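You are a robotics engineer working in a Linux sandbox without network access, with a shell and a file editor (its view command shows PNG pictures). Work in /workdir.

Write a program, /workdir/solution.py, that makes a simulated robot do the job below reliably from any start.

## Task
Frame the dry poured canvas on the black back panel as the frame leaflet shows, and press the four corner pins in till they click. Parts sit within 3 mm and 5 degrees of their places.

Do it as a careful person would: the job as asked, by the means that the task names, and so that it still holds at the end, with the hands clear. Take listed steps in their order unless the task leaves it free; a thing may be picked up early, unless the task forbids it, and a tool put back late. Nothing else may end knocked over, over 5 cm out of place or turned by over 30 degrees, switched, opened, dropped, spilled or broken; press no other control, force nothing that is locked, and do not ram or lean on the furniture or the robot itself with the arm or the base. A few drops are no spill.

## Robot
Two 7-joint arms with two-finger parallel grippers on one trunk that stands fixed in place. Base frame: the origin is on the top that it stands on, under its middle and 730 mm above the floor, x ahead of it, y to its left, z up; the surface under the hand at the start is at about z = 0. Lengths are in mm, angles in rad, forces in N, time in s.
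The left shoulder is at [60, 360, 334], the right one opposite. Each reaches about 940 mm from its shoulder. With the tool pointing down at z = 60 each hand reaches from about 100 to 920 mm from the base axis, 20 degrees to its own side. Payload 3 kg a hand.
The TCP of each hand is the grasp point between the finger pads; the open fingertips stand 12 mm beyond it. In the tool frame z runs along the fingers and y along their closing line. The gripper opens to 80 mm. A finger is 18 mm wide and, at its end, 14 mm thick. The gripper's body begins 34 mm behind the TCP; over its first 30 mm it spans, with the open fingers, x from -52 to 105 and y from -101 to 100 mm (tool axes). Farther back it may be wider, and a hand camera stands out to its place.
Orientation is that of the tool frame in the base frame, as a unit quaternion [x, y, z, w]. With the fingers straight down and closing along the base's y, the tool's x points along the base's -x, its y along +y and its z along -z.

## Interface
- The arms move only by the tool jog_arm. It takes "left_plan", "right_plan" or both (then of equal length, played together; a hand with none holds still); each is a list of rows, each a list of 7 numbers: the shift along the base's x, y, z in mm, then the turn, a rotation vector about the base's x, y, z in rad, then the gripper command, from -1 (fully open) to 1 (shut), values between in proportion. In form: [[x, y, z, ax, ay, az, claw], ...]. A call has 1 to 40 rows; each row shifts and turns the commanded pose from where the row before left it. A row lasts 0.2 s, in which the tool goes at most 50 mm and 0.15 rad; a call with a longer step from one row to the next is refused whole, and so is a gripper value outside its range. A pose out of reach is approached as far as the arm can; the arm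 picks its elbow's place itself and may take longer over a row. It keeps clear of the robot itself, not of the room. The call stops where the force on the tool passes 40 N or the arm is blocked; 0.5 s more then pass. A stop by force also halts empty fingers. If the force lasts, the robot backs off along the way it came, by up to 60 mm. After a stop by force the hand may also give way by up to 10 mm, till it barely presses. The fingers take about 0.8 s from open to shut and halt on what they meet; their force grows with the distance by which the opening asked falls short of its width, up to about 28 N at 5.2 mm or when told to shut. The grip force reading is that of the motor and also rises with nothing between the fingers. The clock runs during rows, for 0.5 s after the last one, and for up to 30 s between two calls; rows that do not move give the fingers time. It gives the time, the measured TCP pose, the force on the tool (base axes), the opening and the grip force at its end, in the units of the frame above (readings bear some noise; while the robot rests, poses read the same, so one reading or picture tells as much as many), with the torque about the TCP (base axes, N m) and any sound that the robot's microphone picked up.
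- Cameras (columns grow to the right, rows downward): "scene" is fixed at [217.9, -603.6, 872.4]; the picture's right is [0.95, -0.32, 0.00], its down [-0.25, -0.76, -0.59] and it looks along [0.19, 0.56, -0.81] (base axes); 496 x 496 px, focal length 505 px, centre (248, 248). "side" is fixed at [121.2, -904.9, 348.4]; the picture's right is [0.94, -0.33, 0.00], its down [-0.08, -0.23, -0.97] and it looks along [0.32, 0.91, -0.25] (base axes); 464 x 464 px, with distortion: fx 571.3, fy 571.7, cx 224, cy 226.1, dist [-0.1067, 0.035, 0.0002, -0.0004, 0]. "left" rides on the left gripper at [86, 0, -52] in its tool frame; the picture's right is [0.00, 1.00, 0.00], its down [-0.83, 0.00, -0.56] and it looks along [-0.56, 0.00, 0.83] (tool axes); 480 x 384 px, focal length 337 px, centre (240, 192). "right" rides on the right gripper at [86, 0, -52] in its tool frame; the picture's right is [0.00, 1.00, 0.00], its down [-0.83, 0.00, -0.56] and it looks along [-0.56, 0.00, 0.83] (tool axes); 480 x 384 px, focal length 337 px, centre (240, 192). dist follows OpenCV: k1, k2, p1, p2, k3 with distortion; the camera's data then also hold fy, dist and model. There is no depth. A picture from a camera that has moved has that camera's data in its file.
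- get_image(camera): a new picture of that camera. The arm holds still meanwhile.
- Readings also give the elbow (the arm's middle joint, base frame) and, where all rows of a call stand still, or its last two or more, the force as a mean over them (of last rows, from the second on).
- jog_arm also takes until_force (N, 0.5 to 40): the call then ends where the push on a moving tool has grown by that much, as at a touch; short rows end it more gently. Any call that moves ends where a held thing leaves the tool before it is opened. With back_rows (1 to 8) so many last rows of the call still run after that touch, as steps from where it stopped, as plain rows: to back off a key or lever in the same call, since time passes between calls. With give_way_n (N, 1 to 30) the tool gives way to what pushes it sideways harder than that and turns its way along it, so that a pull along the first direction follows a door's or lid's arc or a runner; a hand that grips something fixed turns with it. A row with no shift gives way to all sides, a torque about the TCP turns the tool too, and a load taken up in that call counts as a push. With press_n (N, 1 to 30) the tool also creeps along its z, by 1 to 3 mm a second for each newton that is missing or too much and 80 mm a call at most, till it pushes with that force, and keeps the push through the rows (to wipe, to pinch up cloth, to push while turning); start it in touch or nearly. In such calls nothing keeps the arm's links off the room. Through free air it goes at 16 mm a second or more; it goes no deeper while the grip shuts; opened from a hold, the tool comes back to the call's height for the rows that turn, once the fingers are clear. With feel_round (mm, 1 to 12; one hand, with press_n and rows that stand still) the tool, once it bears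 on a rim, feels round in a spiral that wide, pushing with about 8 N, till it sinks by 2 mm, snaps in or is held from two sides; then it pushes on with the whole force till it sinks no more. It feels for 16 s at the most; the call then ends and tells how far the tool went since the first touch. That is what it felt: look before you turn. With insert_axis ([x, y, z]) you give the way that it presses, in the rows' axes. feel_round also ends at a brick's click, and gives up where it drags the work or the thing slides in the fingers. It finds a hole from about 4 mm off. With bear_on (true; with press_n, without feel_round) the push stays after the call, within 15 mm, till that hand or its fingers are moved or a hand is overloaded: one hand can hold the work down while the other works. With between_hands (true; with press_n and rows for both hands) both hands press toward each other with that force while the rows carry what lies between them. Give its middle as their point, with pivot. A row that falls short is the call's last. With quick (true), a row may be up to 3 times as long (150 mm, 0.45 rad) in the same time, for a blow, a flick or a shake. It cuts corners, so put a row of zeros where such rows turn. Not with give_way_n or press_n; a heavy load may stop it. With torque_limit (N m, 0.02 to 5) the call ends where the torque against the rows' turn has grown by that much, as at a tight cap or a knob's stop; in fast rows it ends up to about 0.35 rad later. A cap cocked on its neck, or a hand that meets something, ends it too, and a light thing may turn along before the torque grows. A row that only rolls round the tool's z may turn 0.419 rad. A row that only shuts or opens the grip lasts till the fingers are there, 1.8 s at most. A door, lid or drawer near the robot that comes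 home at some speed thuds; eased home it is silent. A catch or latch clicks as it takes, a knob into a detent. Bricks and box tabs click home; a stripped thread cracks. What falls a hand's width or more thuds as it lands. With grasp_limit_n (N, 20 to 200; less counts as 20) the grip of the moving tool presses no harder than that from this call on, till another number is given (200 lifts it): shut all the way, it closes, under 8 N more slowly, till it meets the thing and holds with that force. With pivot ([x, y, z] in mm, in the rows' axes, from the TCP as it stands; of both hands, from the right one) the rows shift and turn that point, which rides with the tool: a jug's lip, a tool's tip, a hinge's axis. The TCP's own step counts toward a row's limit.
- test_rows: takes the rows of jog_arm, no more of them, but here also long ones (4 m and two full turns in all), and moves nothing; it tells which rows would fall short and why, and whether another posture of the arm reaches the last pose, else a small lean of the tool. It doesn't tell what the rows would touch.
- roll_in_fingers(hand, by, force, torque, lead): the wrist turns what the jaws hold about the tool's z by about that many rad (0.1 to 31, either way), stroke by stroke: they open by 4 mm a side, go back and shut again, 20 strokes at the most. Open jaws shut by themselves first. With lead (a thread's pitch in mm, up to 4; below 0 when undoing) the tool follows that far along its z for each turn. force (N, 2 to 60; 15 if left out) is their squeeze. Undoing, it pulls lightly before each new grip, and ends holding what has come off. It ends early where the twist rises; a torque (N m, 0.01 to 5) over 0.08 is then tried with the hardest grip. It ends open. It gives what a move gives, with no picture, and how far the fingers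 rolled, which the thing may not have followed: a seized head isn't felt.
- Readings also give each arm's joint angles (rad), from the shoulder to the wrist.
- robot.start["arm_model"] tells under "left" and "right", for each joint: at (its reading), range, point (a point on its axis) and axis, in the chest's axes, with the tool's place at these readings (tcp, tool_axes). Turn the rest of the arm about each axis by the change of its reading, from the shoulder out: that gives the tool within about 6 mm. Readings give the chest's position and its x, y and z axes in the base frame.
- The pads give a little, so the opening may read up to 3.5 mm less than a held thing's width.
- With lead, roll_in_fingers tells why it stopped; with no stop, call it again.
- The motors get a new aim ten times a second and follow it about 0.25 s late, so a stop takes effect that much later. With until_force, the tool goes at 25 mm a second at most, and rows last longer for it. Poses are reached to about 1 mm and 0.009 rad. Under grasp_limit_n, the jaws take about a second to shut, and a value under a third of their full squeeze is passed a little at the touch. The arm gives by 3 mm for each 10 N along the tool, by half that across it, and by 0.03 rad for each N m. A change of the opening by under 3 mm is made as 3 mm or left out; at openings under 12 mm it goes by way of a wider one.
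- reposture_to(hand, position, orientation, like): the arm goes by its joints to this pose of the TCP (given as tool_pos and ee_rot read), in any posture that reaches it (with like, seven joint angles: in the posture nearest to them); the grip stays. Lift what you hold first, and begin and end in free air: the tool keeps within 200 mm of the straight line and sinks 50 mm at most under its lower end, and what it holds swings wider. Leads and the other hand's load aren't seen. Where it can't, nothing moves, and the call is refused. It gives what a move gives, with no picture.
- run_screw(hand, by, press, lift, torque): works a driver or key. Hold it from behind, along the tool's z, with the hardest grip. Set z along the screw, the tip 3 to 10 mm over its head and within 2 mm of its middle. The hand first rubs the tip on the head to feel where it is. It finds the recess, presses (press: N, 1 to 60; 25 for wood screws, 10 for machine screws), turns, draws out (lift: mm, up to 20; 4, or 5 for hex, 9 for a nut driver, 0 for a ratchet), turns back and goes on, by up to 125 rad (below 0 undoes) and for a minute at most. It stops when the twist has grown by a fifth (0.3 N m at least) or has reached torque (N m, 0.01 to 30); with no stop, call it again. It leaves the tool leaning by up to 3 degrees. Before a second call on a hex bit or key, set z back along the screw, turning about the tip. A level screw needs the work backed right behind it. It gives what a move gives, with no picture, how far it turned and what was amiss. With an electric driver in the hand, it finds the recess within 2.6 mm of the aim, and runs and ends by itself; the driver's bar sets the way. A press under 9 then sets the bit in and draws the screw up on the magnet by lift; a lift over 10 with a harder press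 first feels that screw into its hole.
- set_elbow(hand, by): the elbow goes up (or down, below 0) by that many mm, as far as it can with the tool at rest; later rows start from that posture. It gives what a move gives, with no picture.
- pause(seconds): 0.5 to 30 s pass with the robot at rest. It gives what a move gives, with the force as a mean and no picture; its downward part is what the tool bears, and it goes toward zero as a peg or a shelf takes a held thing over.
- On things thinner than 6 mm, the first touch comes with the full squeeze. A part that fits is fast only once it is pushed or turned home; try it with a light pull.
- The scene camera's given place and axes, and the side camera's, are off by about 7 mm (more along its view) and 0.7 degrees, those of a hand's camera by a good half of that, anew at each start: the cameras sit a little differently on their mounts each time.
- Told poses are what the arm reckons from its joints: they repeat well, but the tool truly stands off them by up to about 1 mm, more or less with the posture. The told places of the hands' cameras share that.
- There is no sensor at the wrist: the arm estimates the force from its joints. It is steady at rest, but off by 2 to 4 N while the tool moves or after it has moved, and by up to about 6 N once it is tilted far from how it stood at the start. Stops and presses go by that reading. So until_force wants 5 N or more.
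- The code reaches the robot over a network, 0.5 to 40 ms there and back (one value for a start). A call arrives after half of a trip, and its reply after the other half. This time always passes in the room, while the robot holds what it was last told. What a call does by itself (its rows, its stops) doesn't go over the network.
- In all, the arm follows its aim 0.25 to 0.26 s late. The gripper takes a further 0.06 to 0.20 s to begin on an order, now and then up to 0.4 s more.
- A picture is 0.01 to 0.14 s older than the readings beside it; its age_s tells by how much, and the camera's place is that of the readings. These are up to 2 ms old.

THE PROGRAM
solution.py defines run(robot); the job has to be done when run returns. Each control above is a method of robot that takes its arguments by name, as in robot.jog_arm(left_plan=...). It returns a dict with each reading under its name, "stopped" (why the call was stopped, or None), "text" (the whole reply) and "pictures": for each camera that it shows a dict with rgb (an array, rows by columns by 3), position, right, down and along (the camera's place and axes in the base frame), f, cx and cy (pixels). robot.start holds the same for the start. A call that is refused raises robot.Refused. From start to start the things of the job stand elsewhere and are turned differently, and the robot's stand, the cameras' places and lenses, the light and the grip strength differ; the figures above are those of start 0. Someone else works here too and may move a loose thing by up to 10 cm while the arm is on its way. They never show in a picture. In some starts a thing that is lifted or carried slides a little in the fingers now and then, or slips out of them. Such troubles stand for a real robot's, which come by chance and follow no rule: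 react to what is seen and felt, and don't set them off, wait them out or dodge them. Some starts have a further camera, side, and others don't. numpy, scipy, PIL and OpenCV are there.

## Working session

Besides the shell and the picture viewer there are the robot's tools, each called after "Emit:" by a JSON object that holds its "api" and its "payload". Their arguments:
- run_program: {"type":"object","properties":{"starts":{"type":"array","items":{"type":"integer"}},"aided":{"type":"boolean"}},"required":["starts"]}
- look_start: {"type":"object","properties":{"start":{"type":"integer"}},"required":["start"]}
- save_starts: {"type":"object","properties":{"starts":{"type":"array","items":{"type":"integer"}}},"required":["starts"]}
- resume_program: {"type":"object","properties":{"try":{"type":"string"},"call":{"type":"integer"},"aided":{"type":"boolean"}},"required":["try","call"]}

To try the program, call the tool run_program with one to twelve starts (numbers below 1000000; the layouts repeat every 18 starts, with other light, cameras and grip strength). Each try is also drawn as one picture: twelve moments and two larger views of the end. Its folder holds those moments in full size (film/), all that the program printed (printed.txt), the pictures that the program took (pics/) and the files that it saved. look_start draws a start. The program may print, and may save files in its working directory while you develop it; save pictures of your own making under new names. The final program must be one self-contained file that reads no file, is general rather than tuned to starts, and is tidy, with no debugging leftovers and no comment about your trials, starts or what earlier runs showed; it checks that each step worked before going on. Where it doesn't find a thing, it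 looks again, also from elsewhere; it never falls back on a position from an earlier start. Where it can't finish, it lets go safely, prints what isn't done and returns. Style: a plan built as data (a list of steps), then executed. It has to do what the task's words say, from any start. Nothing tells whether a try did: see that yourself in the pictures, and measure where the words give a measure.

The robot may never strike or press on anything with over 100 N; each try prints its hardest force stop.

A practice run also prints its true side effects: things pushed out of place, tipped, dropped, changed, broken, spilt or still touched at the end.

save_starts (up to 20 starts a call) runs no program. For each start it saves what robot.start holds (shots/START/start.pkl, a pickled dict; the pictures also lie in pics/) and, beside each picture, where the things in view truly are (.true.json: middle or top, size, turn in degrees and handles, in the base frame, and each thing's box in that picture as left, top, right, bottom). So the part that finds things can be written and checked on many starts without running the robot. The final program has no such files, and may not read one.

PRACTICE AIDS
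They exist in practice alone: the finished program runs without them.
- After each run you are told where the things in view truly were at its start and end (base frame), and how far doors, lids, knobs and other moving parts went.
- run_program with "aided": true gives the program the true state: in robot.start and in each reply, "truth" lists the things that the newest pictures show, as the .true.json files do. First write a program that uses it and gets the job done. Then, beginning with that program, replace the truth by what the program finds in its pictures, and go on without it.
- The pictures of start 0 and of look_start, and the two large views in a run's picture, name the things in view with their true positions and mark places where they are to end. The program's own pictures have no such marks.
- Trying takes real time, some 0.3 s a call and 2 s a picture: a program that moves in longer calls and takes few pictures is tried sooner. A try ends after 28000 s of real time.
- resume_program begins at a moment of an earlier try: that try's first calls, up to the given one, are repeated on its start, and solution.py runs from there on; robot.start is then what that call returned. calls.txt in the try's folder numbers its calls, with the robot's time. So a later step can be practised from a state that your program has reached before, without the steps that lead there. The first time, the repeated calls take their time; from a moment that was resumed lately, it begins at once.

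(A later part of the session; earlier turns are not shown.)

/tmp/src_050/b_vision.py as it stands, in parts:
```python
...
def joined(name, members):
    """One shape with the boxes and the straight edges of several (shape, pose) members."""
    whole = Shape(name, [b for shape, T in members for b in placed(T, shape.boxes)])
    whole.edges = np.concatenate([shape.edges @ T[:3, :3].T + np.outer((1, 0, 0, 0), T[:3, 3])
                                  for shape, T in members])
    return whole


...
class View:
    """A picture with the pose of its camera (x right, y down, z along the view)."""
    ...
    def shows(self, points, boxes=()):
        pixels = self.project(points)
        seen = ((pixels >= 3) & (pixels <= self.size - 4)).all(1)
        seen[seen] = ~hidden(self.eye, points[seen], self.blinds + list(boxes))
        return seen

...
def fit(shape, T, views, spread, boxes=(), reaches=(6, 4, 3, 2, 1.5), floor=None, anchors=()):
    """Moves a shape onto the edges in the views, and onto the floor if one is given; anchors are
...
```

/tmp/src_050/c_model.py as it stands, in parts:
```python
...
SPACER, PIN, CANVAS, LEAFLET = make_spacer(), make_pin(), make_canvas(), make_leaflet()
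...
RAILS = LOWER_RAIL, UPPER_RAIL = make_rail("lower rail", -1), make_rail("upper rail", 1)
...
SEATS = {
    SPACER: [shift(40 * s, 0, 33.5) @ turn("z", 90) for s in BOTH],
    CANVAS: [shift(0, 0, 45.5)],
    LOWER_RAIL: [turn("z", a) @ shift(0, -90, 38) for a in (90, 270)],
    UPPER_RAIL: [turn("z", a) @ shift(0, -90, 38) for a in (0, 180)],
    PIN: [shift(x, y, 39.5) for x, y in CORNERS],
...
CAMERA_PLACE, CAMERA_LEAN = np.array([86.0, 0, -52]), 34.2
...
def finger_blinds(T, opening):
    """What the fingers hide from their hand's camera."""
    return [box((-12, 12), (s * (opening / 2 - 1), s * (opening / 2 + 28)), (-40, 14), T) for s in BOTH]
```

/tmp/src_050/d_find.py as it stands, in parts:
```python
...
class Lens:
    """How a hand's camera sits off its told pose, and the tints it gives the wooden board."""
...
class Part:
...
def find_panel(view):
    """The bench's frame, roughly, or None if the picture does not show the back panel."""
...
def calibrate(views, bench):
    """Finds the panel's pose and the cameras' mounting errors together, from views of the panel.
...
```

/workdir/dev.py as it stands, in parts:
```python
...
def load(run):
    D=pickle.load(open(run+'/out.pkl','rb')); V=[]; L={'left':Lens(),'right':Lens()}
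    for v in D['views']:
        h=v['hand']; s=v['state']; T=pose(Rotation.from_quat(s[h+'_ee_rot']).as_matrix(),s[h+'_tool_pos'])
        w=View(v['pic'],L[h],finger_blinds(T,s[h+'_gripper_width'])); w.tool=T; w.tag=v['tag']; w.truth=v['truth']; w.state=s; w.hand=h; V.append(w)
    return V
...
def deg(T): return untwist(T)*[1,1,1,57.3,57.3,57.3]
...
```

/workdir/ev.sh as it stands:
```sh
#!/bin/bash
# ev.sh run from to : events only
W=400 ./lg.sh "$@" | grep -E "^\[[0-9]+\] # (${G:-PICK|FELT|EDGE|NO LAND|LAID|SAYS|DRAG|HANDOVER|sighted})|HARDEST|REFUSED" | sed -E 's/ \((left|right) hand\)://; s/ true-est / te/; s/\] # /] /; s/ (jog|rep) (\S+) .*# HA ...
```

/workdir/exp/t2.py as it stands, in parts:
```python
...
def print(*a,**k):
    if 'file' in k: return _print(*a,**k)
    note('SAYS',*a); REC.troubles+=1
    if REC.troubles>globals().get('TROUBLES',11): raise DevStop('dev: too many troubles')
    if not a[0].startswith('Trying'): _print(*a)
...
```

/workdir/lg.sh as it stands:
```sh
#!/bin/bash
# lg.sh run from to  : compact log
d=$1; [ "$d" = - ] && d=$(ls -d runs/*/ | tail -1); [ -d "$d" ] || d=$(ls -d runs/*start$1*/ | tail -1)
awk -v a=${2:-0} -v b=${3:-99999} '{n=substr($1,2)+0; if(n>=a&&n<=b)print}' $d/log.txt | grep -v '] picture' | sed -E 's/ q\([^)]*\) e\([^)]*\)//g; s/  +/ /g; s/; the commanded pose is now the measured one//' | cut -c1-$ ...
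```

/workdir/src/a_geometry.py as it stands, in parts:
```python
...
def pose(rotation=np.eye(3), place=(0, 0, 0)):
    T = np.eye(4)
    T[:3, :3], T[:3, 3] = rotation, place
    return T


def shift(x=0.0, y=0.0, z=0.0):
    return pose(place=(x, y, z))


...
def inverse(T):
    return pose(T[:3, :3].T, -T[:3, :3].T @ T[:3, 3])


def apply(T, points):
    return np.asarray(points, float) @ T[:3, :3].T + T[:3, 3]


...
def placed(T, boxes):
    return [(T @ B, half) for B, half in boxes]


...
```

View /workdir/v/a.png

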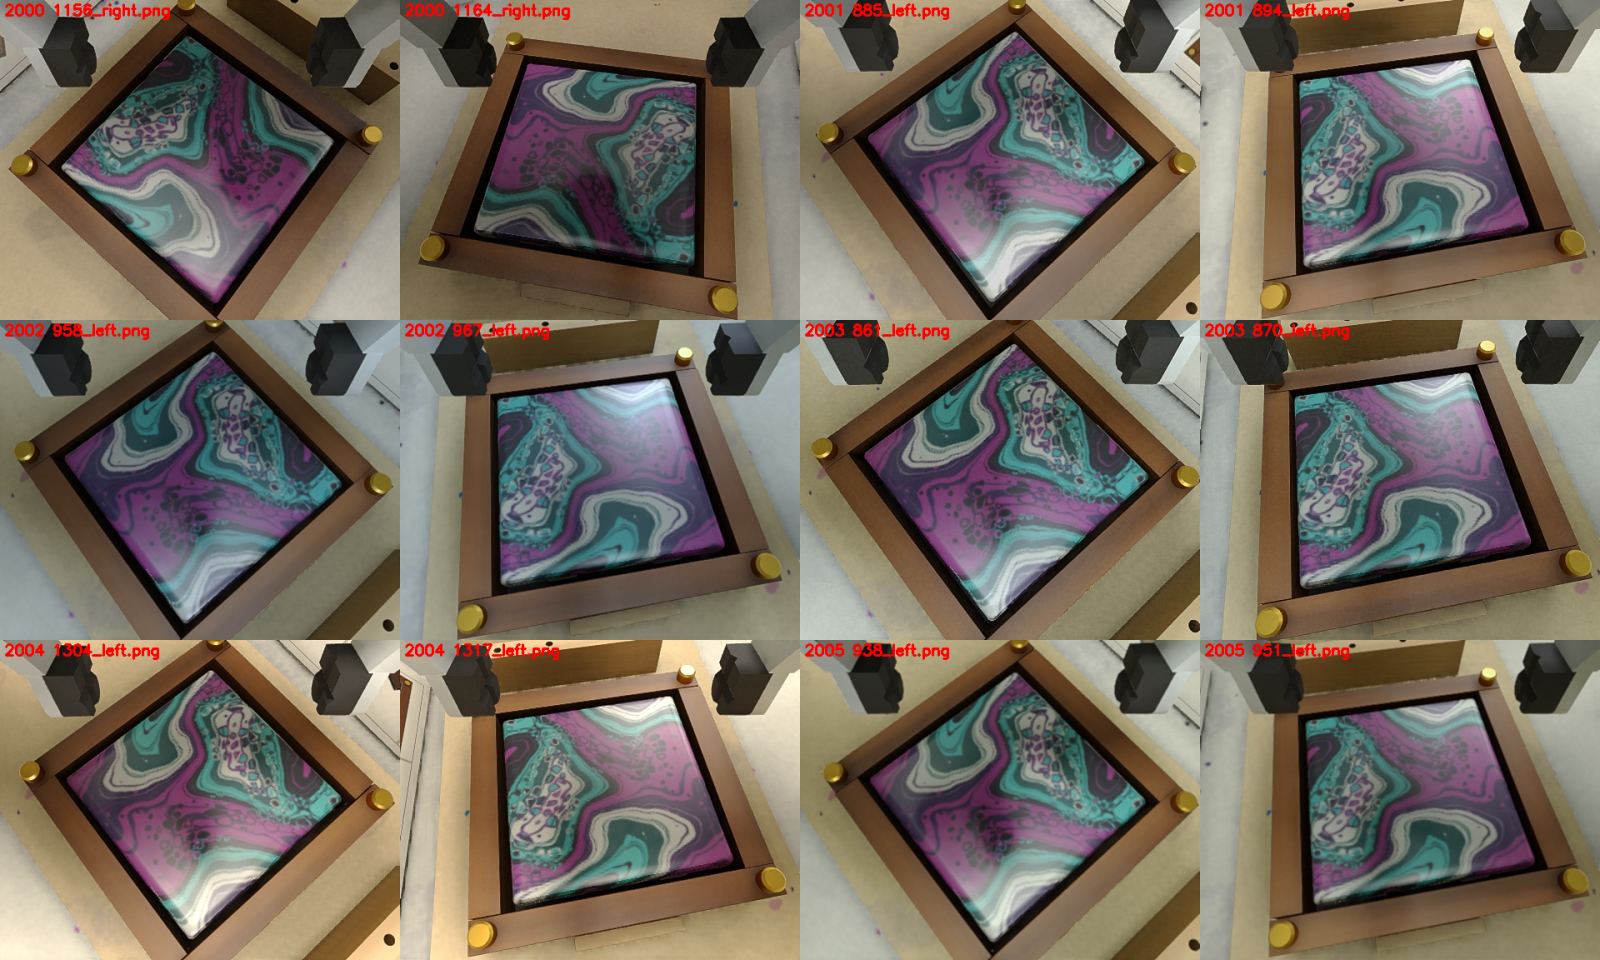

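Emit:
{"api": "run_program", "payload": {"starts": [2006,2007,2008,2009,2010,2011]}}

```text
start 2006: the program ran to its end; ended at 990 s after 731 calls; force stops 0; side effects: none; picture: runs/051_start2006/film.png
truly, at the start (base frame, mm): canvas spacer middle [177.0, -216.0, 10.0], turned 96.0 degrees; canvas spacer middle [238.0, -232.0, 25.0], turned -90.0 degrees; dry poured canvas middle [413.0, -232.0, 51.0], turned -90.0 degrees; lower frame rail middle [353.0, 213.0, 29.0], turned 0.0 degrees; upper frame rail middle [353.0, 271.0, 29.0], turned 0.0 degrees; lower frame rail middle [421.0, 322.0, 29.0], turned 3.0 degrees; upper frame rail middle [332.0, 387.0, 29.0], turned -4.0 degrees; corner pin middle [203.0, 177.0, 13.0], turned -39.0 degrees; corner pin middle [234.0, 29.0, 17.0], turned -21.0 degrees; corner pin middle [157.0, -124.0, 5.0], turned -136.0 degrees; corner pin middle [196.0, -27.0, 12.0], turned 150.0 degrees; frame leaflet middle [637.0, 8.0, 133.0], turned -90.0 degrees; framing board middle [353.0, 48.0, 28.0], turned -90.0 degrees; back panel middle [353.0, 48.0, 21.0], turned -90.0 degrees; yellow paint shirt middle [369.0, 571.0, 36.0], its own corners (two of the hem, then the upper outer ends) [[373.0, 492.0, 5.0], [365.0, 564.0, 5.0], [467.0, 620.0, 5.0], [292.0, 516.0, 5.0]], the middle of its top edge [392.0, 655.0, 9.0], 20% lying open; laundry tray middle [378.0, 568.0, 25.0], turned 0.0 degrees
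truly, at the end (base frame, mm): canvas spacer middle [313.0, 47.0, 34.0], turned 90.0 degrees; canvas spacer middle [391.0, 48.0, 34.0], turned -89.0 degrees; dry poured canvas middle [352.0, 47.0, 46.0], turned -90.0 degrees; lower frame rail middle [262.0, 47.0, 38.0], turned -90.0 degrees; upper frame rail middle [352.0, 137.0, 38.0], turned 0.0 degrees; lower frame rail middle [442.0, 48.0, 38.0], turned 90.0 degrees; upper frame rail middle [353.0, -43.0, 38.0], turned 0.0 degrees; corner pin middle [262.0, -43.0, 40.0], turned -150.0 degrees; corner pin middle [442.0, -43.0, 40.0], turned 75.0 degrees; corner pin middle [442.0, 137.0, 39.0], turned -166.0 degrees; corner pin middle [262.0, 137.0, 40.0], turned 15.0 degrees
The canvas is framed.

start 2007: the program ran to its end; ended at 929 s after 666 calls; force stops 0; side effects: none; picture: runs/051_start2007/film.png
truly, at the start (base frame, mm): canvas spacer middle [258.0, -243.0, 25.0], turned 30.0 degrees; canvas spacer middle [225.0, -72.0, 25.0], turned 89.0 degrees; dry poured canvas middle [413.0, -232.0, 51.0], turned -90.0 degrees; lower frame rail middle [399.0, 218.0, 29.0], turned -2.0 degrees; upper frame rail middle [353.0, 271.0, 29.0], turned 0.0 degrees; lower frame rail middle [353.0, 329.0, 29.0], turned 0.0 degrees; upper frame rail middle [353.0, 387.0, 29.0], turned 0.0 degrees; corner pin middle [216.0, -307.0, 17.0], turned 101.0 degrees; corner pin middle [220.0, 148.0, 17.0], turned -99.0 degrees; corner pin middle [474.0, -98.0, 17.0], turned 80.0 degrees; corner pin middle [375.0, -338.0, 12.0], turned -93.0 degrees; frame leaflet middle [638.0, 135.0, 133.0], turned -91.0 degrees; back panel middle [353.0, 48.0, 21.0], turned -90.0 degrees; framing board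 middle [353.0, 48.0, 28.0], turned -90.0 degrees; folded purple paint shirt middle [339.0, -457.0, 31.0], turned -89.0 degrees; folded teal paint shirt middle [338.0, -465.0, 10.0], turned -91.0 degrees
truly, at the end (base frame, mm): canvas spacer middle [315.0, 48.0, 34.0], turned -90.0 degrees; canvas spacer middle [392.0, 48.0, 34.0], turned 90.0 degrees; dry poured canvas middle [355.0, 48.0, 46.0], turned -90.0 degrees; lower frame rail middle [264.0, 48.0, 38.0], turned -89.0 degrees; upper frame rail middle [353.0, 139.0, 38.0], turned 0.0 degrees; lower frame rail middle [444.0, 49.0, 38.0], turned 91.0 degrees; upper frame rail middle [355.0, -42.0, 38.0], turned -180.0 degrees; corner pin middle [443.0, 139.0, 39.0], turned 92.0 degrees; corner pin middle [444.0, -41.0, 39.0], turned -79.0 degrees; corner pin middle [263.0, 138.0, 40.0], turned 57.0 degrees; corner pin middle [264.0, -42.0, 40.0], turned -60.0 degrees
The canvas is framed.

start 2008: the program ran to its end; ended at 1251 s after 917 calls; force stops 0; side effects: none; picture: runs/051_start2008/film.png
truly, at the start (base frame, mm): canvas spacer middle [243.0, -182.0, 25.0], turned -90.0 degrees; canvas spacer middle [164.0, -152.0, 25.0], turned 65.0 degrees; dry poured canvas middle [363.0, -182.0, 51.0], turned -90.0 degrees; lower frame rail middle [303.0, 263.0, 29.0], turned 0.0 degrees; upper frame rail middle [303.0, 321.0, 29.0], turned 0.0 degrees; lower frame rail middle [303.0, 379.0, 29.0], turned 0.0 degrees; upper frame rail middle [303.0, 437.0, 29.0], turned 0.0 degrees; corner pin middle [290.0, -37.0, 17.0], turned -57.0 degrees; corner pin middle [182.0, -276.0, 16.0], turned -9.0 degrees; corner pin middle [446.0, 155.0, 17.0], turned 45.0 degrees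; corner pin middle [463.0, 176.0, 5.0], turned -16.0 degrees; frame leaflet middle [592.0, 105.0, 133.0], turned -93.0 degrees; yellow paint shirt middle [319.0, 621.0, 36.0], its own corners (two of the hem, then the upper outer ends) [[323.0, 542.0, 5.0], [315.0, 614.0, 5.0], [417.0, 670.0, 5.0], [242.0, 566.0, 5.0]], the middle of its top edge [342.0, 705.0, 9.0], 20% lying open; laundry tray middle [328.0, 618.0, 25.0], turned 0.0 degrees; framing board middle [303.0, 98.0, 28.0], turned -90.0 degrees; back panel middle [303.0, 98.0, 21.0], turned -90.0 degrees
truly, at the end (base frame, mm): canvas spacer middle [341.0, 98.0, 34.0], turned -90.0 degrees; canvas spacer middle [263.0, 98.0, 34.0], turned 90.0 degrees; dry poured canvas middle [302.0, 97.0, 46.0], turned -90.0 degrees; lower frame rail middle [212.0, 98.0, 38.0], turned -90.0 degrees; upper frame rail middle [302.0, 188.0, 38.0], turned 0.0 degrees; lower frame rail middle [392.0, 98.0, 38.0], turned 90.0 degrees; upper frame rail middle [302.0, 8.0, 38.0], turned 0.0 degrees; corner pin middle [392.0, 8.0, 40.0], turned -88.0 degrees; corner pin middle [392.0, 188.0, 40.0], turned 105.0 degrees; corner pin middle [212.0, 8.0, 40.0], turned -149.0 degrees; corner pin middle [212.0, 188.0, 39.0], turned 164.0 degrees
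The canvas is framed.

start 2009: the program ran to its end; ended at 1567 s after 1212 calls; force stops 0; side effects: none; picture: runs/051_start2009/film.png
truly, at the start (base frame, mm): canvas spacer middle [243.0, -282.0, 25.0], turned -90.0 degrees; canvas spacer middle [188.0, -282.0, 25.0], turned -90.0 degrees; dry poured canvas middle [363.0, -282.0, 51.0], turned -90.0 degrees; lower frame rail middle [303.0, 163.0, 29.0], turned 0.0 degrees; upper frame rail middle [303.0, 221.0, 29.0], turned 0.0 degrees; lower frame rail middle [303.0, 279.0, 29.0], turned 0.0 degrees; upper frame rail middle [303.0, 337.0, 29.0], turned 0.0 degrees; corner pin middle [446.0, 10.0, 16.0], turned 30.0 degrees; corner pin middle [140.0, -242.0, 5.0], turned 173.0 degrees; corner pin middle [231.0, -120.0, 17.0], turned 47.0 degrees; corner pin middle [378.0, -160.0, 40.0], turned -90.0 degrees; frame leaflet middle [592.0, -27.0, 133.0], turned -90.0 degrees; back panel middle [303.0, -2.0, 21.0], turned -90.0 degrees; framing board middle [303.0, -2.0, 28.0], turned -90.0 degrees; folded purple paint shirt middle [289.0, -507.0, 31.0], turned -89.0 degrees
truly, at the end (base frame, mm): canvas spacer middle [342.0, -2.0, 34.0], turned -90.0 degrees; canvas spacer middle [264.0, -2.0, 34.0], turned 90.0 degrees; dry poured canvas middle [303.0, -2.0, 46.0], turned -90.0 degrees; lower frame rail middle [393.0, -1.0, 38.0], turned 91.0 degrees; upper frame rail middle [303.0, 88.0, 38.0], turned 1.0 degrees; lower frame rail middle [213.0, -3.0, 38.0], turned -89.0 degrees; upper frame rail middle [304.0, -92.0, 38.0], turned 0.0 degrees; corner pin middle [392.0, 89.0, 40.0], turned -45.0 degrees; corner pin middle [212.0, 87.0, 40.0], turned 74.0 degrees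; corner pin middle [214.0, -93.0, 40.0], turned -110.0 degrees; corner pin middle [394.0, -91.0, 40.0], turned -47.0 degrees
Trying again: the right arm has no clear way.
Trying again: the left arm stopped short (stopped (left hand): the held thing left the tool; the commanded pose is now the measured one).
The canvas is framed.

start 2010: the program ran to its end; ended at 1311 s after 931 calls; force stops 0; side effects: none; picture: runs/051_start2010/film.png
truly, at the start (base frame, mm): canvas spacer middle [525.0, -186.0, 10.0], turned 87.0 degrees; canvas spacer middle [192.0, -160.0, 21.0], turned 73.0 degrees; dry poured canvas middle [413.0, -182.0, 51.0], turned -90.0 degrees; lower frame rail middle [298.0, 254.0, 29.0], turned 17.0 degrees; upper frame rail middle [353.0, 321.0, 29.0], turned 0.0 degrees; lower frame rail middle [353.0, 379.0, 29.0], turned 0.0 degrees; upper frame rail middle [290.0, 448.0, 29.0], turned -169.0 degrees; corner pin middle [276.0, -279.0, 17.0], turned -104.0 degrees; corner pin middle [396.0, -28.0, 17.0], turned -67.0 degrees; corner pin middle [343.0, -33.0, 17.0], turned -90.0 degrees; corner pin middle [511.0, 37.0, 12.0], turned 28.0 degrees; frame leaflet middle [650.0, 74.0, 133.0], turned -91.0 degrees; yellow paint shirt middle [369.0, 621.0, 36.0], its own corners (two of the hem, then the upper outer ends) [[373.0, 542.0, 5.0], [365.0, 614.0, 5.0], [467.0, 670.0, 5.0], [292.0, 566.0, 5.0]], the middle of its top edge [392.0, 705.0, 9.0], 20% lying open; laundry tray middle [378.0, 618.0, 25.0], turned 0.0 degrees; folded purple paint shirt middle [339.0, -407.0, 31.0], turned -89.0 degrees; folded teal paint shirt middle [338.0, -415.0, 10.0], turned -91.0 degrees
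truly, at the end (base frame, mm): canvas spacer middle [392.0, 98.0, 34.0], turned -89.0 degrees; canvas spacer middle [314.0, 98.0, 34.0], turned 91.0 degrees; dry poured canvas middle [354.0, 98.0, 46.0], turned -90.0 degrees; lower frame rail middle [263.0, 97.0, 38.0], turned -89.0 degrees; upper frame rail middle [352.0, 188.0, 38.0], turned 0.0 degrees; lower frame rail middle [444.0, 99.0, 38.0], turned 91.0 degrees; upper frame rail middle [354.0, 7.0, 38.0], turned 1.0 degrees; corner pin middle [264.0, 7.0, 40.0], turned -71.0 degrees; corner pin middle [444.0, 9.0, 40.0], turned -134.0 degrees; corner pin middle [442.0, 189.0, 40.0], turned 73.0 degrees; corner pin middle [262.0, 187.0, 40.0], turned 23.0 degrees
The canvas is framed.

start 2011: the program ran to its end; ended at 1578 s after 1157 calls; force stops 1, the hardest at 40 N; side effects: none; picture: runs/051_start2011/film.png
truly, at the start (base frame, mm): canvas spacer middle [293.0, -282.0, 25.0], turned -90.0 degrees; canvas spacer middle [212.0, -299.0, 25.0], turned -92.0 degrees; dry poured canvas middle [413.0, -282.0, 51.0], turned -90.0 degrees; lower frame rail middle [353.0, 163.0, 29.0], turned 0.0 degrees; upper frame rail middle [353.0, 221.0, 29.0], turned 0.0 degrees; lower frame rail middle [353.0, 279.0, 29.0], turned 0.0 degrees; upper frame rail middle [318.0, 375.0, 29.0], turned -1.0 degrees; corner pin middle [266.0, 127.0, 17.0], turned -68.0 degrees; corner pin middle [201.0, 74.0, 13.0], turned -152.0 degrees; corner pin middle [511.0, 14.0, 5.0], turned -44.0 degrees; corner pin middle [447.0, -123.0, 17.0], turned -39.0 degrees; frame leaflet middle [643.0, 26.0, 133.0], turned -91.0 degrees; back panel middle [353.0, -2.0, 21.0], turned -90.0 degrees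; framing board middle [353.0, -2.0, 28.0], turned -90.0 degrees; yellow paint shirt middle [369.0, 521.0, 36.0], its own corners (two of the hem, then the upper outer ends) [[373.0, 442.0, 5.0], [365.0, 514.0, 5.0], [467.0, 570.0, 5.0], [292.0, 466.0, 5.0]], the middle of its top edge [392.0, 605.0, 9.0], 20% lying open
truly, at the end (base frame, mm): canvas spacer middle [393.0, -3.0, 34.0], turned -90.0 degrees; canvas spacer middle [315.0, -3.0, 34.0], turned 90.0 degrees; dry poured canvas middle [356.0, -4.0, 46.0], turned -90.0 degrees; lower frame rail middle [264.0, -2.0, 38.0], turned -90.0 degrees; upper frame rail middle [354.0, 88.0, 38.0], turned 0.0 degrees; lower frame rail middle [444.0, -2.0, 38.0], turned 90.0 degrees; upper frame rail middle [355.0, -92.0, 38.0], turned 0.0 degrees; corner pin middle [264.0, 88.0, 40.0], turned 16.0 degrees; corner pin middle [444.0, -92.0, 40.0], turned -168.0 degrees; corner pin middle [444.0, 88.0, 40.0], turned -45.0 degrees; corner pin middle [264.0, -92.0, 39.0], turned 126.0 degrees
Trying again: the pin has been moved.
Trying again: the right arm stopped short (stopped in row 4 (right hand): the held thing left the tool; the commanded pose is now the measured one).
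Trying again: the right arm stopped short (stopped in row 4 (right hand): the held thing left the tool; the commanded pose is now the measured one).
Trying again: the left arm stopped short (stopped in row 5 (left hand): the force on the tool passed its limit at 40 N (the readings are from after the stop); the commanded pose is now the measured one).
Trying again: the right arm stopped short (stopped in row 1 (right hand): the held thing left the tool; the commanded pose is now the measured one).
The canvas is framed.
```

```bash
cd /workdir && cat runs/051_start2011/pics/$(ls runs/051_start2011/pics | grep json | sed -n 5p); echo; ls runs/051_start2011/pics | grep png | sort -n | head -30 | tr '\n' ' '; echo; for d in runs/04[4-9]_*; do echo -n "$(basename $d): "; G='inspect canvas|looks_seated canvas' W=200 ./ev.sh $d 2>/dev/null | tail -2 | sed 's/tilt 0//; s/inspect canvas//; s/looks_seated canvas/ LS/' | tr '\n' ' ' | cut -c1-230; echo; done
```

```text
{"position": [331.4, 19.4, 439.7], "right": [0.0026, 1.0, 0.0001], "down": [1.0, -0.0026, -0.0011], "along": [-0.0011, 0.0001, -1.0], "f": 336.8, "cx": 240.0, "cy": 192.0, "age_s": 0.03}
000_left.png 000_right.png 000_scene.png 000_side.png 008_right.png 013_right.png 016_right.png 020_right.png 023_right.png 027_right.png 030_right.png 034_right.png 040_right.png 050_left.png 054_left.png 057_left.png 061_left.png 064_left.png 068_left.png 071_left.png 077_left.png 086_left.png 090_left.png 097_left.png 104_left.png 111_left.png 123_left.png 127_left.png 132_left.png 136_left.png 
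044_start414: [769] reposture_to seat/pass_to/swing REFUSED it found no way there; nothing moved [ 267. -154. 146.] [ 1.2 1. -0. 1.1 -0.1 2.1 -3.2] [798]  LS 0.66 [ 0.6 -0.3 0.9 0.3 0.8 0.2] te[-0.4 0.6 -0.4]  

044_start417: [842] reposture_to seat/pass_to/swing REFUSED it found no way there; nothing moved [ 267. -150. 147.] [ 1.2 0.8 -0. 1.3 -0.1 1.9 -3.2] [871]  LS 0.69 [ 0.7 -0.5 -1.5 0.2 0.1 -0.2] te[0.1 0.7 2. ]  

044_start418: [301]  0.79 [ 0.5 0.7 0.5 -0.2 -0.3 -0.1] te[0.7 0.1 0. ]  at [ 0.5 0.7 46. ] misfit 1.3 [917]  LS 0.77 [ 0.4 -1.1 -0.4 0. -0.5 -0.6] te[ 0.3 -0.8 0.9]  

044_start420: [626] reposture_to seat/pass_to/swing REFUSED it found no way there; nothing moved [392. 98. 151.] [ 0.5 -0. 0. 2.7 1.6 0.8 -2.5] [878]  LS 0.63 [ 0.5 1.5 0.7 -2.1 1. -0.4] te[-0.5 -2.5 -0.2]  

044_start421: [706] reposture_to seat/pass_to/swing REFUSED it found no way there; nothing moved [229. 32. 237.] [ 1.7 -0.6 -0.8 2.9 -0.5 0.6 -3.6] [890]  LS 0.78 [-1.5 0.3 -1. 0.5 1.5 -0.2] te[0.9 0.4 1.5]  

044_start425: [1032] reposture_to seat/pass_to/swing REFUSED it found no way there; nothing moved [ 217. -103. 121.] [ 1.3 0.8 -0. 1.5 -0. 1.9 -3.2] [1066]  LS 0.73 [-0.1 -0.7 -0.7 0.3 0.3 0.3] te[0.3 0.7 1.2]  

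045_start419: [435] reposture_to free_pins/free_one/lay_down/set_down/pass_to/swing REFUSED it found no way there; nothing moved [ 279. -286. 56.] [ 1.2 0.7 0. 1.8 0.1 0.5 -1.2] [785] reposture_to seat/pass_to/swing REFUSED it found no way ther

045_start423: [196]  0.78 [ 0. -0.9 0.9 0.3 -0.4 -0. ] te[ 0.4 0.4 -0.4]  at [ 0. -0.9 46.4] misfit 2.0 [697]  LS 0.78 [-0.1 1.2 -0.6 -0.2 0.7 0.7] te[-1.5 0.2 1.1]  

045_start426: [702] reposture_to seat/pass_to/swing REFUSED it found no way there; nothing moved [270. 192. 148.] [ 0.3 -0.1 0. 2.8 0.7 1.1 -2.8] [775]  LS 0.65 [-0.2 -0.2 1.7 -0.2 1.7 0.4] te[-0.9 -0.5 -1.2]  

045_start428: [525] reposture_to seat/pass_to/swing REFUSED it found no way there; nothing moved [448. 145. 146.] [ 0.2 0.2 0. 2.4 1. 1.1 -2.6] [726]  LS 0.80 [-2.3 -0.8 -1.3 -1. -0.4 -0.3] te[0.8 1.1 1.8]  

045_start429: [1203] reposture_to seat/pass_to/swing REFUSED it found no way there; nothing moved [ 267. -134. 173.] [ 1.1 0.2 0. 2.4 1.2 0.6 -2.1] [1278] reposture_to recover/lay_down/set_down/pass_to/swing REFUSED it found no way there; nothi

045_start430: [476] reposture_to seat/pass_to/swing REFUSED it found no way there; nothing moved [354. -51. 181.] [ 1. 0.1 -0. 2.3 -0.6 0.8 1.4] [1025]  LS 0.71 [-1.8 0.9 0.5 -0.1 0. -0.6] te[0.5 1.1 0. ]  

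046_start429: [182]  LS 0.80 [-0.4 0.8 -0.4 0.6 0.4 0.2] te[-1.2 0.9 0.9]  

047_start419: 
048_start432: [976] reposture_to seat/pass_to/pass_to/swing REFUSED it found no way there; nothing moved [269. 45. 145.] [ 0.7 0. 0. 2.7 1.1 1. -2.6] [1137]  LS 0.82 [ 0.6 -0.3 0.1 -0.2 -0.5 0.5] te[-0.2 -1.3 0.4]  

048_start434: [549] reposture_to free_pins/free_one/inspect/close_views/two_views/pass_to/pass_to/swing REFUSED it found no way there; nothing moved [ 217. -244. 130.] [ 1.3 0.5 0. 1.9 0.3 0.9 -2.1] [1177]  LS 0.86 [ 0.8 0.2 -0.1 0.1 -0.3 0.4] 

048_start436: [463]  0.80 [-0.3 -0.1 0.9 -0.5 -0.3 -0. ] te[-0.1 0.5 -0.4]  at [-0.3 -0.1 46.4] misfit 2.0 [1244]  LS 0.84 [ 0.4 -0.4 -0. -0.5 -0.5 1.2] te[-0.5 -0.1 0.5]  

048_start438: [1261] reposture_to seat/pass_to/pass_to/swing REFUSED it found no way there; nothing moved [222. 94. 146.] [ 0.6 -0.1 0. 2.8 0.9 1.1 -2.7] [1474]  LS 0.91 [ 1.1 0.5 -0.4 -0.1 -0.4 0.5] te[-0.1 -0.3 0.9]  

048_start440: [1057] reposture_to seat/pass_to/pass_to/swing REFUSED it found no way there; nothing moved [269. 145. 170.] [ 0.3 -0.1 0. 2.8 0.9 1.2 -2.7] [1259]  LS 0.86 [ 0.3 -0.6 -0.5 -0.3 0.1 -0.3] te[0.5 0.4 1. ]  

048_start442: [458] reposture_to free_pins/free_one/sweep/make_stroke/pass_to/pass_to/swing REFUSED it found no way there; nothing moved [ 270. -387. 155.] [1.2 1.1 0.1 0.8 0.1 1.5 0.6] [982] reposture_to free_pins/free_one/shove/slide/pass_to/

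048_start444: [325]  0.81 [ 0.5 0.4 0.8 -0. -0.1 0.6] te[ 0.4 -0.4 -0.3]  at [ 0.5 0.4 46.3] misfit 1.9 [1198]  LS 0.86 [-0.3 0.4 -0.1 -0.1 0.1 0.1] te[-0.3 0.2 0.6]  

048_start446: [581] reposture_to seat/pass_to/pass_to/swing REFUSED it found no way there; nothing moved [443. 146. 152.] [ 0.3 0.1 0. 2.6 1.5 0.8 -2.5] [903]  LS 0.82 [ 0.8 0.4 0.5 0.2 -0.4 1. ] te[-1. -1.1 0. ]  

049_start433: [184]  0.79 [-0.2 0. -0.8 0.1 -0.5 0.1] te[0.6 0.1 0.9]  at [ 59.2 -280.3 50.1] misfit 286.8 [219]  0.84 [-0.2 0.6 0.3 -0.2 0.1 0.3] te[ 0.8 -0.6 0.2]  at [-0.2 0.6 45.8] misfit 1.1 

049_start435: [239]  0.76 [ 0.8 0.1 0.6 -0.8 -0.2 0.3] te[-0.1 0.4 -0.1]  at [ 0.8 0.1 46.1] misfit 2.3 [1184]  LS 0.80 [ 1.5 0.3 -0.3 -0.4 -0.5 -0.2] te[0.4 0.2 0.8]  

049_start437: [1156] reposture_to seat/pass_to/pass_to/swing REFUSED it found no way there; nothing moved [445. 48. 147.] [ 0.5 0.2 0. 2.4 1.3 0.8 -2.4] [1352]  LS 0.83 [ 0.6 -0.2 0.2 -0.2 -0.2 -0.6] te[ 1.5 -1. 0.3]  

049_start439: [300] reposture_to take/pass_to/pass_to/swing REFUSED it found no way there; nothing moved [ 238. -195. 121.] [ 1.3 0.5 -0. 1.9 -0.1 1. -0.2] [303] reposture_to take/pass_to/pass_to/swing REFUSED it found no way there; nothing mov

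049_start441: [1200] reposture_to seat/pass_to/pass_to/swing REFUSED it found no way there; nothing moved [265. -49. 151.] [ 1.2 0.5 -0. 1.8 -0.1 1.7 -3.3] [1233]  LS 0.88 [ 1.2 0.1 -0.2 -0.3 -0.5 0.1] te[-0.8 -0.6 0.7]  

049_start443: 
049_start445: [802] reposture_to seat/pass_to/pass_to/swing REFUSED it found no way there; nothing moved [447. 97. 146.] [ 0.4 0.2 0. 2.5 1.3 0.9 -2.5] [1208]  LS 0.86 [ 0.6 -0.1 0.3 -0.3 -0.6 -0.1] te[-1. -0.7 0.2]  

049_start447: [893] reposture_to seat/pass_to/pass_to/swing REFUSED it found no way there; nothing moved [445. 47. 148.] [ 0.6 0.1 0. 2.5 1.6 0.6 -2.4] [1127]  LS 0.77 [ 1.8 0.2 0.2 -0.3 -0.4 -0.4] te[-1. -0.4 0.3]  

049_start449: [168] reposture_to drag/slide/pass_to/pass_to/swing REFUSED it found no way there; nothing moved [ 238. -265. 119.] [ 1.3 0.6 -0. 1.8 -0. 0.7 -1.1] [171] reposture_to drag/slide/pass_to/pass_to/swing REFUSED it found no way there;
```

```bash
cd /workdir && cat > /tmp/t/cv1.py <<'E'
import pickle,glob,numpy as np
for d in sorted(glob.glob('/workdir/runs/0[34][0-9]_*')):
    try: D=pickle.load(open(d+'/out.pkl','rb'))
    except Exception: continue
    seq=[]; panel=None
    for v in D['views']:
        tr={t['name']:t for t in (v['truth'] or [])}
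        if 'back panel' in tr: panel=np.array(tr['back panel']['centre'][:2])
        c=tr.get('dry poured canvas')
        if c and panel is not None and abs(c['centre'][2]-46)<1.5 and np.linalg.norm(c['centre'][:2]-panel)<8:
            key=(tuple(int(x) for x in c['centre'][:2]-panel),tuple(int(x) for x in panel))
            if not seq or seq[-1][1]!=key: seq.append((v['n'],key))
    if seq: print(d.split('/')[-1],seq[0][1][1],' '.join(f'{n}:{k[0]}'.replace(' ','') for n,k in seq)[:130],'| end panel',seq[-1][1][1])
    del D
E
time python3 /tmp/t/cv1.py
```

```text
036_start183 (353, -53) 202:(1,0) 281:(1,0) 404:(1,0) 454:(1,0) | end panel (353, -52)
036_start184 (352, -52) 218:(2,0) 287:(2,-1) 407:(2,0) 454:(1,-1) 596:(2,-1) | end panel (352, -51)
036_start186 (302, -3) 200:(1,1) 249:(0,0) 348:(0,0) 397:(0,0) 813:(1,0) | end panel (303, -2)
036_start190 (303, 98) 201:(0,0) 250:(-1,0) 283:(-1,-1) 295:(0,0) 344:(0,0) 423:(0,0) 523:(-1,0) 687:(-1,-1) | end panel (303, 99)
036_start192 (353, 98) 244:(0,0) 359:(0,-1) 403:(0,-1) 454:(1,1) 632:(0,0) | end panel (353, 98)
036_start194 (353, 48) 194:(0,-1) 330:(0,-1) 416:(1,0) 462:(0,0) | end panel (352, 47)
037_start181 (353, -52) 229:(1,0) | end panel (353, -52)
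037_start182 (302, 98) 233:(0,-1) | end panel (302, 98)
037_start183 (353, -52) 202:(0,0) 594:(1,0) 644:(0,0) | end panel (353, -52)
037_start185 (352, -52) 186:(1,0) | end panel (352, -52)
037_start190 (302, 98) 196:(0,1) 620:(0,1) 767:(-1,1) 854:(0,1) | end panel (302, 99)
037_start192 (353, 98) 246:(0,0) 537:(1,0) 581:(1,0) | end panel (352, 98)
038_start181 (353, -52) 8:(1,0) | end panel (353, -52)
039_start185 (352, -52) 8:(1,0) | end panel (352, -52)
040_start360 (352, -52) 192:(2,0) 412:(-1,0) 457:(0,1) 506:(0,0) | end panel (352, -52)
040_start367 (302, 48) 280:(1,-1) 431:(-1,-1) 483:(0,-1) 532:(-1,0) 579:(0,0) 626:(0,0) 759:(0,-1) | end panel (302, 49)
040_start371 (303, -2) 205:(1,0) 589:(1,0) 637:(1,0) 680:(1,-1) | end panel (303, -2)
040_start375 (354, -52) 258:(-1,0) 552:(-1,0) 603:(-1,1) 654:(-1,-1) 709:(-1,0) 793:(-1,0) | end panel (353, -52)
040_start376 (352, 48) 187:(2,0) 277:(-1,0) 319:(0,0) 365:(0,0) 412:(0,-1) | end panel (354, 48)
040_start377 (302, -51) 321:(2,-1) 495:(0,-1) 540:(0,0) 589:(0,-1) 638:(0,0) | end panel (302, -52)
042_start379 (354, -52) 222:(1,0) | end panel (354, -52)
042_start383 (353, -52) 191:(1,0) 509:(1,0) 601:(0,-1) 654:(1,1) 747:(1,1) | end panel (353, -52)
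042_start387 (352, 47) 191:(2,1) 334:(1,1) 423:(2,1) 646:(2,0) 672:(2,1) | end panel (352, 49)
042_start391 (353, -2) 294:(0,0) 466:(0,0) 561:(0,0) | end panel (354, -2)
043_start397 (353, -52) 201:(1,0) 474:(-2,-1) 519:(-2,-1) 564:(-1,-1) | end panel (354, -52)
043_start398 (302, 98) 269:(2,0) 592:(2,1) 768:(2,0) | end panel (302, 98)
043_start404 (352, 48) 233:(1,0) 448:(1,-1) 498:(1,0) 542:(1,-1) 589:(0,-1) 647:(0,-1) | end panel (353, 48)
043_start406 (303, 98) 199:(0,0) 571:(-1,-1) 620:(0,-1) 676:(0,-1) 721:(0,0) 824:(0,-1) | end panel (302, 98)
043_start409 (353, -1) 194:(0,-1) 372:(0,-1) 413:(-1,-1) 457:(-1,-1) 554:(-1,-1) | end panel (353, -2)
043_start413 (303, -52) 255:(0,0) 463:(1,0) 512:(1,0) 567:(0,0) 876:(1,0) | end panel (302, -52)
044_start414 (353, -51) 197:(0,0) 504:(0,0) 601:(0,1) | end panel (353, -52)
044_start417 (353, -53) 200:(1,1) 482:(1,2) 533:(1,1) 620:(1,2) 676:(2,1) 867:(1,1) | end panel (354, -52)
044_start418 (353, -53) 297:(1,2) 577:(1,1) 617:(1,0) 661:(1,-1) 761:(1,0) 804:(1,-1) | end panel (353, -52)
044_start420 (303, -1) 231:(0,-1) 452:(-1,-1) 502:(1,-1) 554:(2,-1) 599:(1,-1) | end panel (302, -1)
044_start421 (304, 48) 205:(0,0) 373:(1,0) 472:(1,1) 596:(1,1) | end panel (302, 49)
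044_start425 (303, -2) 196:(1,0) 294:(0,0) 578:(1,0) 679:(0,1) 759:(0,0) 803:(1,0) 893:(0,0) 971:(1,0) | end panel (302, -2)
045_start419 (353, -52) 196:(0,0) 342:(1,0) 550:(-1,1) 591:(2,2) 638:(2,1) 682:(2,-1) 768:(2,0) | end panel (354, -51)
045_start423 (354, 48) 192:(0,-1) 331:(-1,-1) 374:(0,0) 418:(0,-1) 464:(0,0) 609:(0,1) 693:(0,0) | end panel (352, 48)
045_start426 (353, 99) 233:(1,-1) 434:(-1,0) 499:(0,1) 544:(0,1) 590:(0,-1) 686:(0,-2) 771:(0,-1) | end panel (352, 98)
045_start428 (352, 48) 193:(1,-1) 362:(0,0) 456:(0,-1) 501:(0,-2) 549:(0,-1) 592:(0,-1) | end panel (352, 48)
045_start429 (354, -52) 191:(-1,-1) 538:(0,-1) 580:(-1,-1) 628:(-1,0) 703:(0,1) 863:(-1,0) 945:(-1,0) | end panel (340, -55)
045_start430 (353, 48) 243:(0,-1) 360:(0,-1) 406:(0,-1) 451:(-1,0) 500:(-1,-1) 890:(-1,0) | end panel (353, 48)
046_start429 (340, -55) 8:(-1,0) | end panel (340, -55)
047_start419 (354, -51) 4:(1,-1) | end panel (354, -51)
048_start432 (353, -52) 200:(1,0) 657:(1,-1) 947:(1,-1) | end panel (353, -52)
048_start434 (302, 99) 290:(2,-1) 836:(-1,-1) 878:(0,-1) 928:(0,0) 972:(0,-1) 1067:(0,0) 1169:(0,-1) | end panel (303, 98)
048_start436 (352, -53) 459:(1,1) 778:(0,0) 963:(1,0) 1012:(0,-1) 1061:(1,-1) 1106:(0,-1) | end panel (353, -52)
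048_start438 (303, -2) 875:(0,-1) 1184:(0,0) 1232:(0,0) | end panel (304, -2)
048_start440 (353, 48) 208:(0,0) 629:(1,-1) | end panel (352, 48)
048_start442 (302, 98) 261:(1,0) 1190:(-1,0) 1232:(0,0) 1285:(0,1) 1334:(-1,-1) 1385:(-2,-1) 1528:(-1,-1) | end panel (302, 98)
048_start444 (353, 98) 321:(1,0) 784:(1,0) 921:(1,0) 966:(1,0) | end panel (352, 99)
048_start446 (352, 48) 186:(1,0) 556:(1,1) 609:(0,0) 655:(1,0) 705:(0,0) | end panel (353, 48)
049_start433 (353, -52) 215:(0,0) | end panel (353, -52)
049_start435 (353, -53) 235:(1,1) 706:(2,0) 792:(2,0) | end panel (354, -52)
049_start437 (353, -52) 398:(1,1) 900:(1,0) 1038:(2,0) 1082:(2,1) 1303:(1,1) 1343:(2,1) | end panel (353, -52)
049_start441 (352, 49) 273:(2,-1) 529:(1,0) 975:(0,-1) 1031:(0,0) | end panel (354, 48)
049_start445 (352, -2) 200:(2,0) 571:(1,0) 620:(1,0) 775:(2,0) 955:(2,1) 1004:(1,1) | end panel (354, -2)
049_start447 (352, -52) 254:(1,0) 625:(1,-1) 667:(2,-1) 712:(1,-2) 758:(1,0) | end panel (354, -52)
real	0m30.017s
user	0m3.300s
sys	0m22.666s
```

```bash
cd /workdir && cat > /tmp/t/cv2.py <<'E'
from dev import *
import json
CAM=shift(*CAMERA_PLACE)@pose(np.array([[0,1,0],[-0.827,0,-0.562],[-0.562,0,0.827]]).T)
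def views_of(s):
    d=sorted(glob.glob(f'/workdir/runs/*_start{s}'))[-1]; L={'left':Lens(),'right':Lens()}; V=[]
    for f in sorted(glob.glob(d+'/pics/*.png'),key=lambda f:int(os.path.basename(f).split('_')[0])):
        n,h=os.path.basename(f)[:-4].split('_')
        if int(n)==0: continue
        pic=json.load(open(f[:-3]+'json')); pic['rgb']=np.array(Image.open(f).convert('RGB'))
        v=View(pic,L[h],[]); v.blinds=finger_blinds(v.told@np.linalg.inv(CAM),80); v.n=int(n); v.hand=h; V.append(v)
    return V
if __name__=='__main__':
  for s in sys.argv[1:]:
    V=views_of(s); b=find_panel(V[0]); b,ag=calibrate(V[1:5]+V[9:13],b)
    end=V[-4:]; parts=[Part(sh,b@S) for sh in (CANVAS,LOWER_RAIL,UPPER_RAIL,PIN) for S in SEATS[sh]]
    frame=joined('frame',[(p.shape,inverse(b)@p.T) for p in parts if p.shape in RAILS]); out=[]
    for v in end:
        sf,F=fit(frame,b,[v],(3,3,3,1,1,1),parts[0].boxes,(6,4,3,2,1.5))
        sc,C=fit(CANVAS,F@SEATS[CANVAS][0],[v],(3,3,0,0,0,2),placed(F,frame.boxes),(6,4,3,2,1.5))
        out.append((inverse(F)@C)[:2,3])
    out=np.array(out); print(s,'agree %.2f'%ag,'bench',b[:2,3],'canvas-frame',out.mean(0),'|%.1f|'%np.linalg.norm(out.mean(0)),'sd',out.std(0))
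    if s in('2003','2011'):
        for v in V[20:]:
            T=b@SEATS[CANVAS][0]
            if v.shows(apply(T,CANVAS.core)).mean()>0.9:
                sc,C=fit(CANVAS,T,[v],(3,3,0,0,0,2),(),(6,4,3,2,1.5))
                if sc>0.6: print('    ',v.n,v.hand,'%.2f'%sc,deg(inverse(T)@C)[[0,1,5]])
E
./py /tmp/t/cv2.py 2000 2001 2002 2003 2004 2005 2006 2007 2008 2009 2010 2011
```

```text
Traceback (most recent call last):
  File "/tmp/t/cv2.py", line 1, in <module>
    from dev import *
  File "/workdir/dev.py", line 3, in <module>
    exec(compile(open(f).read(), f, 'exec'))
    ~~~~^^^^^^^^^^^^^^^^^^^^^^^^^^^^^^^^^^^^
  File "/workdir/src/a_geometry.py", line 12, in <module>
    import cv2
  File "/tmp/t/cv2.py", line 3, in <module>
    CAM=shift(*CAMERA_PLACE)@pose(np.array([[0,1,0],[-0.827,0,-0.562],[-0.562,0,0.827]]).T)
        ^^^^^
NameError: name 'shift' is not defined
```

```bash
cd /workdir && mv /tmp/t/cv2.py /tmp/t/canv2.py && mv /tmp/t/cv1.py /tmp/t/canv1.py && rm -rf /tmp/t/__pycache__; ./py /tmp/t/canv2.py 2000 2001 2002 2003 2004 2005 2006 2007 2008 2009 2010 2011
```

```text
2000 agree 0.83 bench [302.9  98.7] canvas-frame [0.  0.4] |0.4| sd [0.4 0.2]
2001 agree 0.83 bench [353. -51.] canvas-frame [1.8 0.6] |1.9| sd [0.2 0.3]
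2002 agree 0.82 bench [353. -53.] canvas-frame [ 1.4 -0.9] |1.6| sd [0.9 0.2]
2003 agree 0.84 bench [353.4 -53.1] canvas-frame [ 1.9 -0.7] |2.1| sd [0.2 0.2]
     232 left 0.79 [ 0.5 -0.1  0.2]
     306 left 0.93 [0.5 0.  0.2]
     309 left 0.63 [ 0.6 -0.1  0.3]
     312 left 0.86 [ 1.3 -0.1  0.2]
     315 left 0.84 [ 0.3 -0.   0.2]
     431 right 0.70 [0.8 0.2 0.3]
     434 right 0.64 [1.1 0.4 0.3]
     437 right 0.87 [ 1.1 -0.1  0.1]
     440 right 0.89 [ 1.3 -0.7  0.2]
     582 right 0.61 [ 3.   0.4 -0.5]
     635 right 0.62 [0.2 0.5 0.5]
     861 left 0.89 [ 3.  -0.5  0.2]
     867 left 0.94 [ 2.8 -1.1  0.2]
     870 left 0.75 [ 2.4 -1.1  0.1]
2004 agree 0.87 bench [302.5  -2.4] canvas-frame [0.2 0.1] |0.2| sd [1.  0.2]
2005 agree 0.77 bench [303.4  47.8] canvas-frame [ 0.2 -0.2] |0.2| sd [1.  0.7]
2006 agree 0.80 bench [353.4  48.1] canvas-frame [0.6 0.1] |0.6| sd [0.9 0.5]
2007 agree 0.83 bench [353.6  47.9] canvas-frame [ 1.2 -0.3] |1.2| sd [0.9 0.3]
2008 agree 0.78 bench [302.9  97.8] canvas-frame [ 0.3 -0.4] |0.5| sd [0.2 0.4]
2009 agree 0.79 bench [303.9  -1.3] canvas-frame [0.7 0.2] |0.8| sd [1.  0.3]
2010 agree 0.82 bench [353.6  97.5] canvas-frame [1.3 0.6] |1.5| sd [0.9 0.2]
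2011 agree 0.65 bench [353.9  -2.3] canvas-frame [ 1.8 -1.1] |2.1| sd [0.3 0.2]
     267 right 0.81 [ 0.3 -0.7 -0. ]
     271 right 0.87 [ 1.6 -1.2  0.1]
     300 left 0.69 [ 0.4 -0.6 -0.1]
     307 left 0.85 [ 1.1 -1.3 -0. ]
     310 left 0.61 [ 0.8 -0.3 -0.1]
     388 right 0.61 [ 0.5 -0.5 -0. ]
     394 right 0.84 [ 1.2 -0.9 -0.2]
     397 right 0.87 [ 1.8 -1.   0. ]
     442 left 0.83 [ 0.3 -0.7 -0.1]
     445 left 0.72 [ 1.  -1.  -0.1]
     448 left 0.85 [ 0.7 -1.2 -0. ]
     451 left 0.61 [ 0.9 -0.2 -0.1]
     483 right 0.62 [ 0.5 -0.4 -0. ]
     489 right 0.92 [ 1.  -1.  -0.1]
     492 right 0.89 [ 1.7 -1.3  0. ]
     537 right 0.71 [ 0.5 -0.5 -0.1]
     543 right 0.81 [ 1.3 -0.9 -0.1]
     546 right 0.89 [ 1.7 -1.1  0. ]
     741 left 0.89 [ 2.2 -0.9 -0.5]
     744 left 0.72 [ 3.1 -1.1 -0.6]
     747 left 0.82 [ 2.3 -1.1 -0.5]
     777 left 0.93 [ 2.2 -0.9 -0.4]
     783 left 0.90 [ 2.2 -1.1 -0.5]
     812 left 0.88 [ 2.2 -1.  -0.5]
     818 left 0.81 [ 2.4 -1.3 -0.5]
     822 left 0.67 [ 2.2 -1.3 -0.5]
     848 left 0.87 [ 2.2 -0.6 -0.5]
     851 left 0.79 [ 3.1 -0.9 -0.5]
     855 left 0.87 [ 2.3 -1.2 -0.5]
     858 left 0.77 [ 2.3 -1.4 -0.6]
     908 right 0.62 [1.2 1.7 0.1]
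     1136 right 0.81 [ 2.7 -1.5 -0.2]
     1139 right 0.61 [ 2.9 -1.3 -0. ]
     1142 right 0.92 [ 3.1 -1.5 -0.1]
     1145 right 0.70 [ 3.2  0.4 -0. ]
     1207 left 0.86 [ 2.7 -1.4 -0. ]
     1210 left 0.68 [-2.4 -1.6 -0.1]
     1213 left 0.87 [ 2.8 -1.5 -0.1]
```

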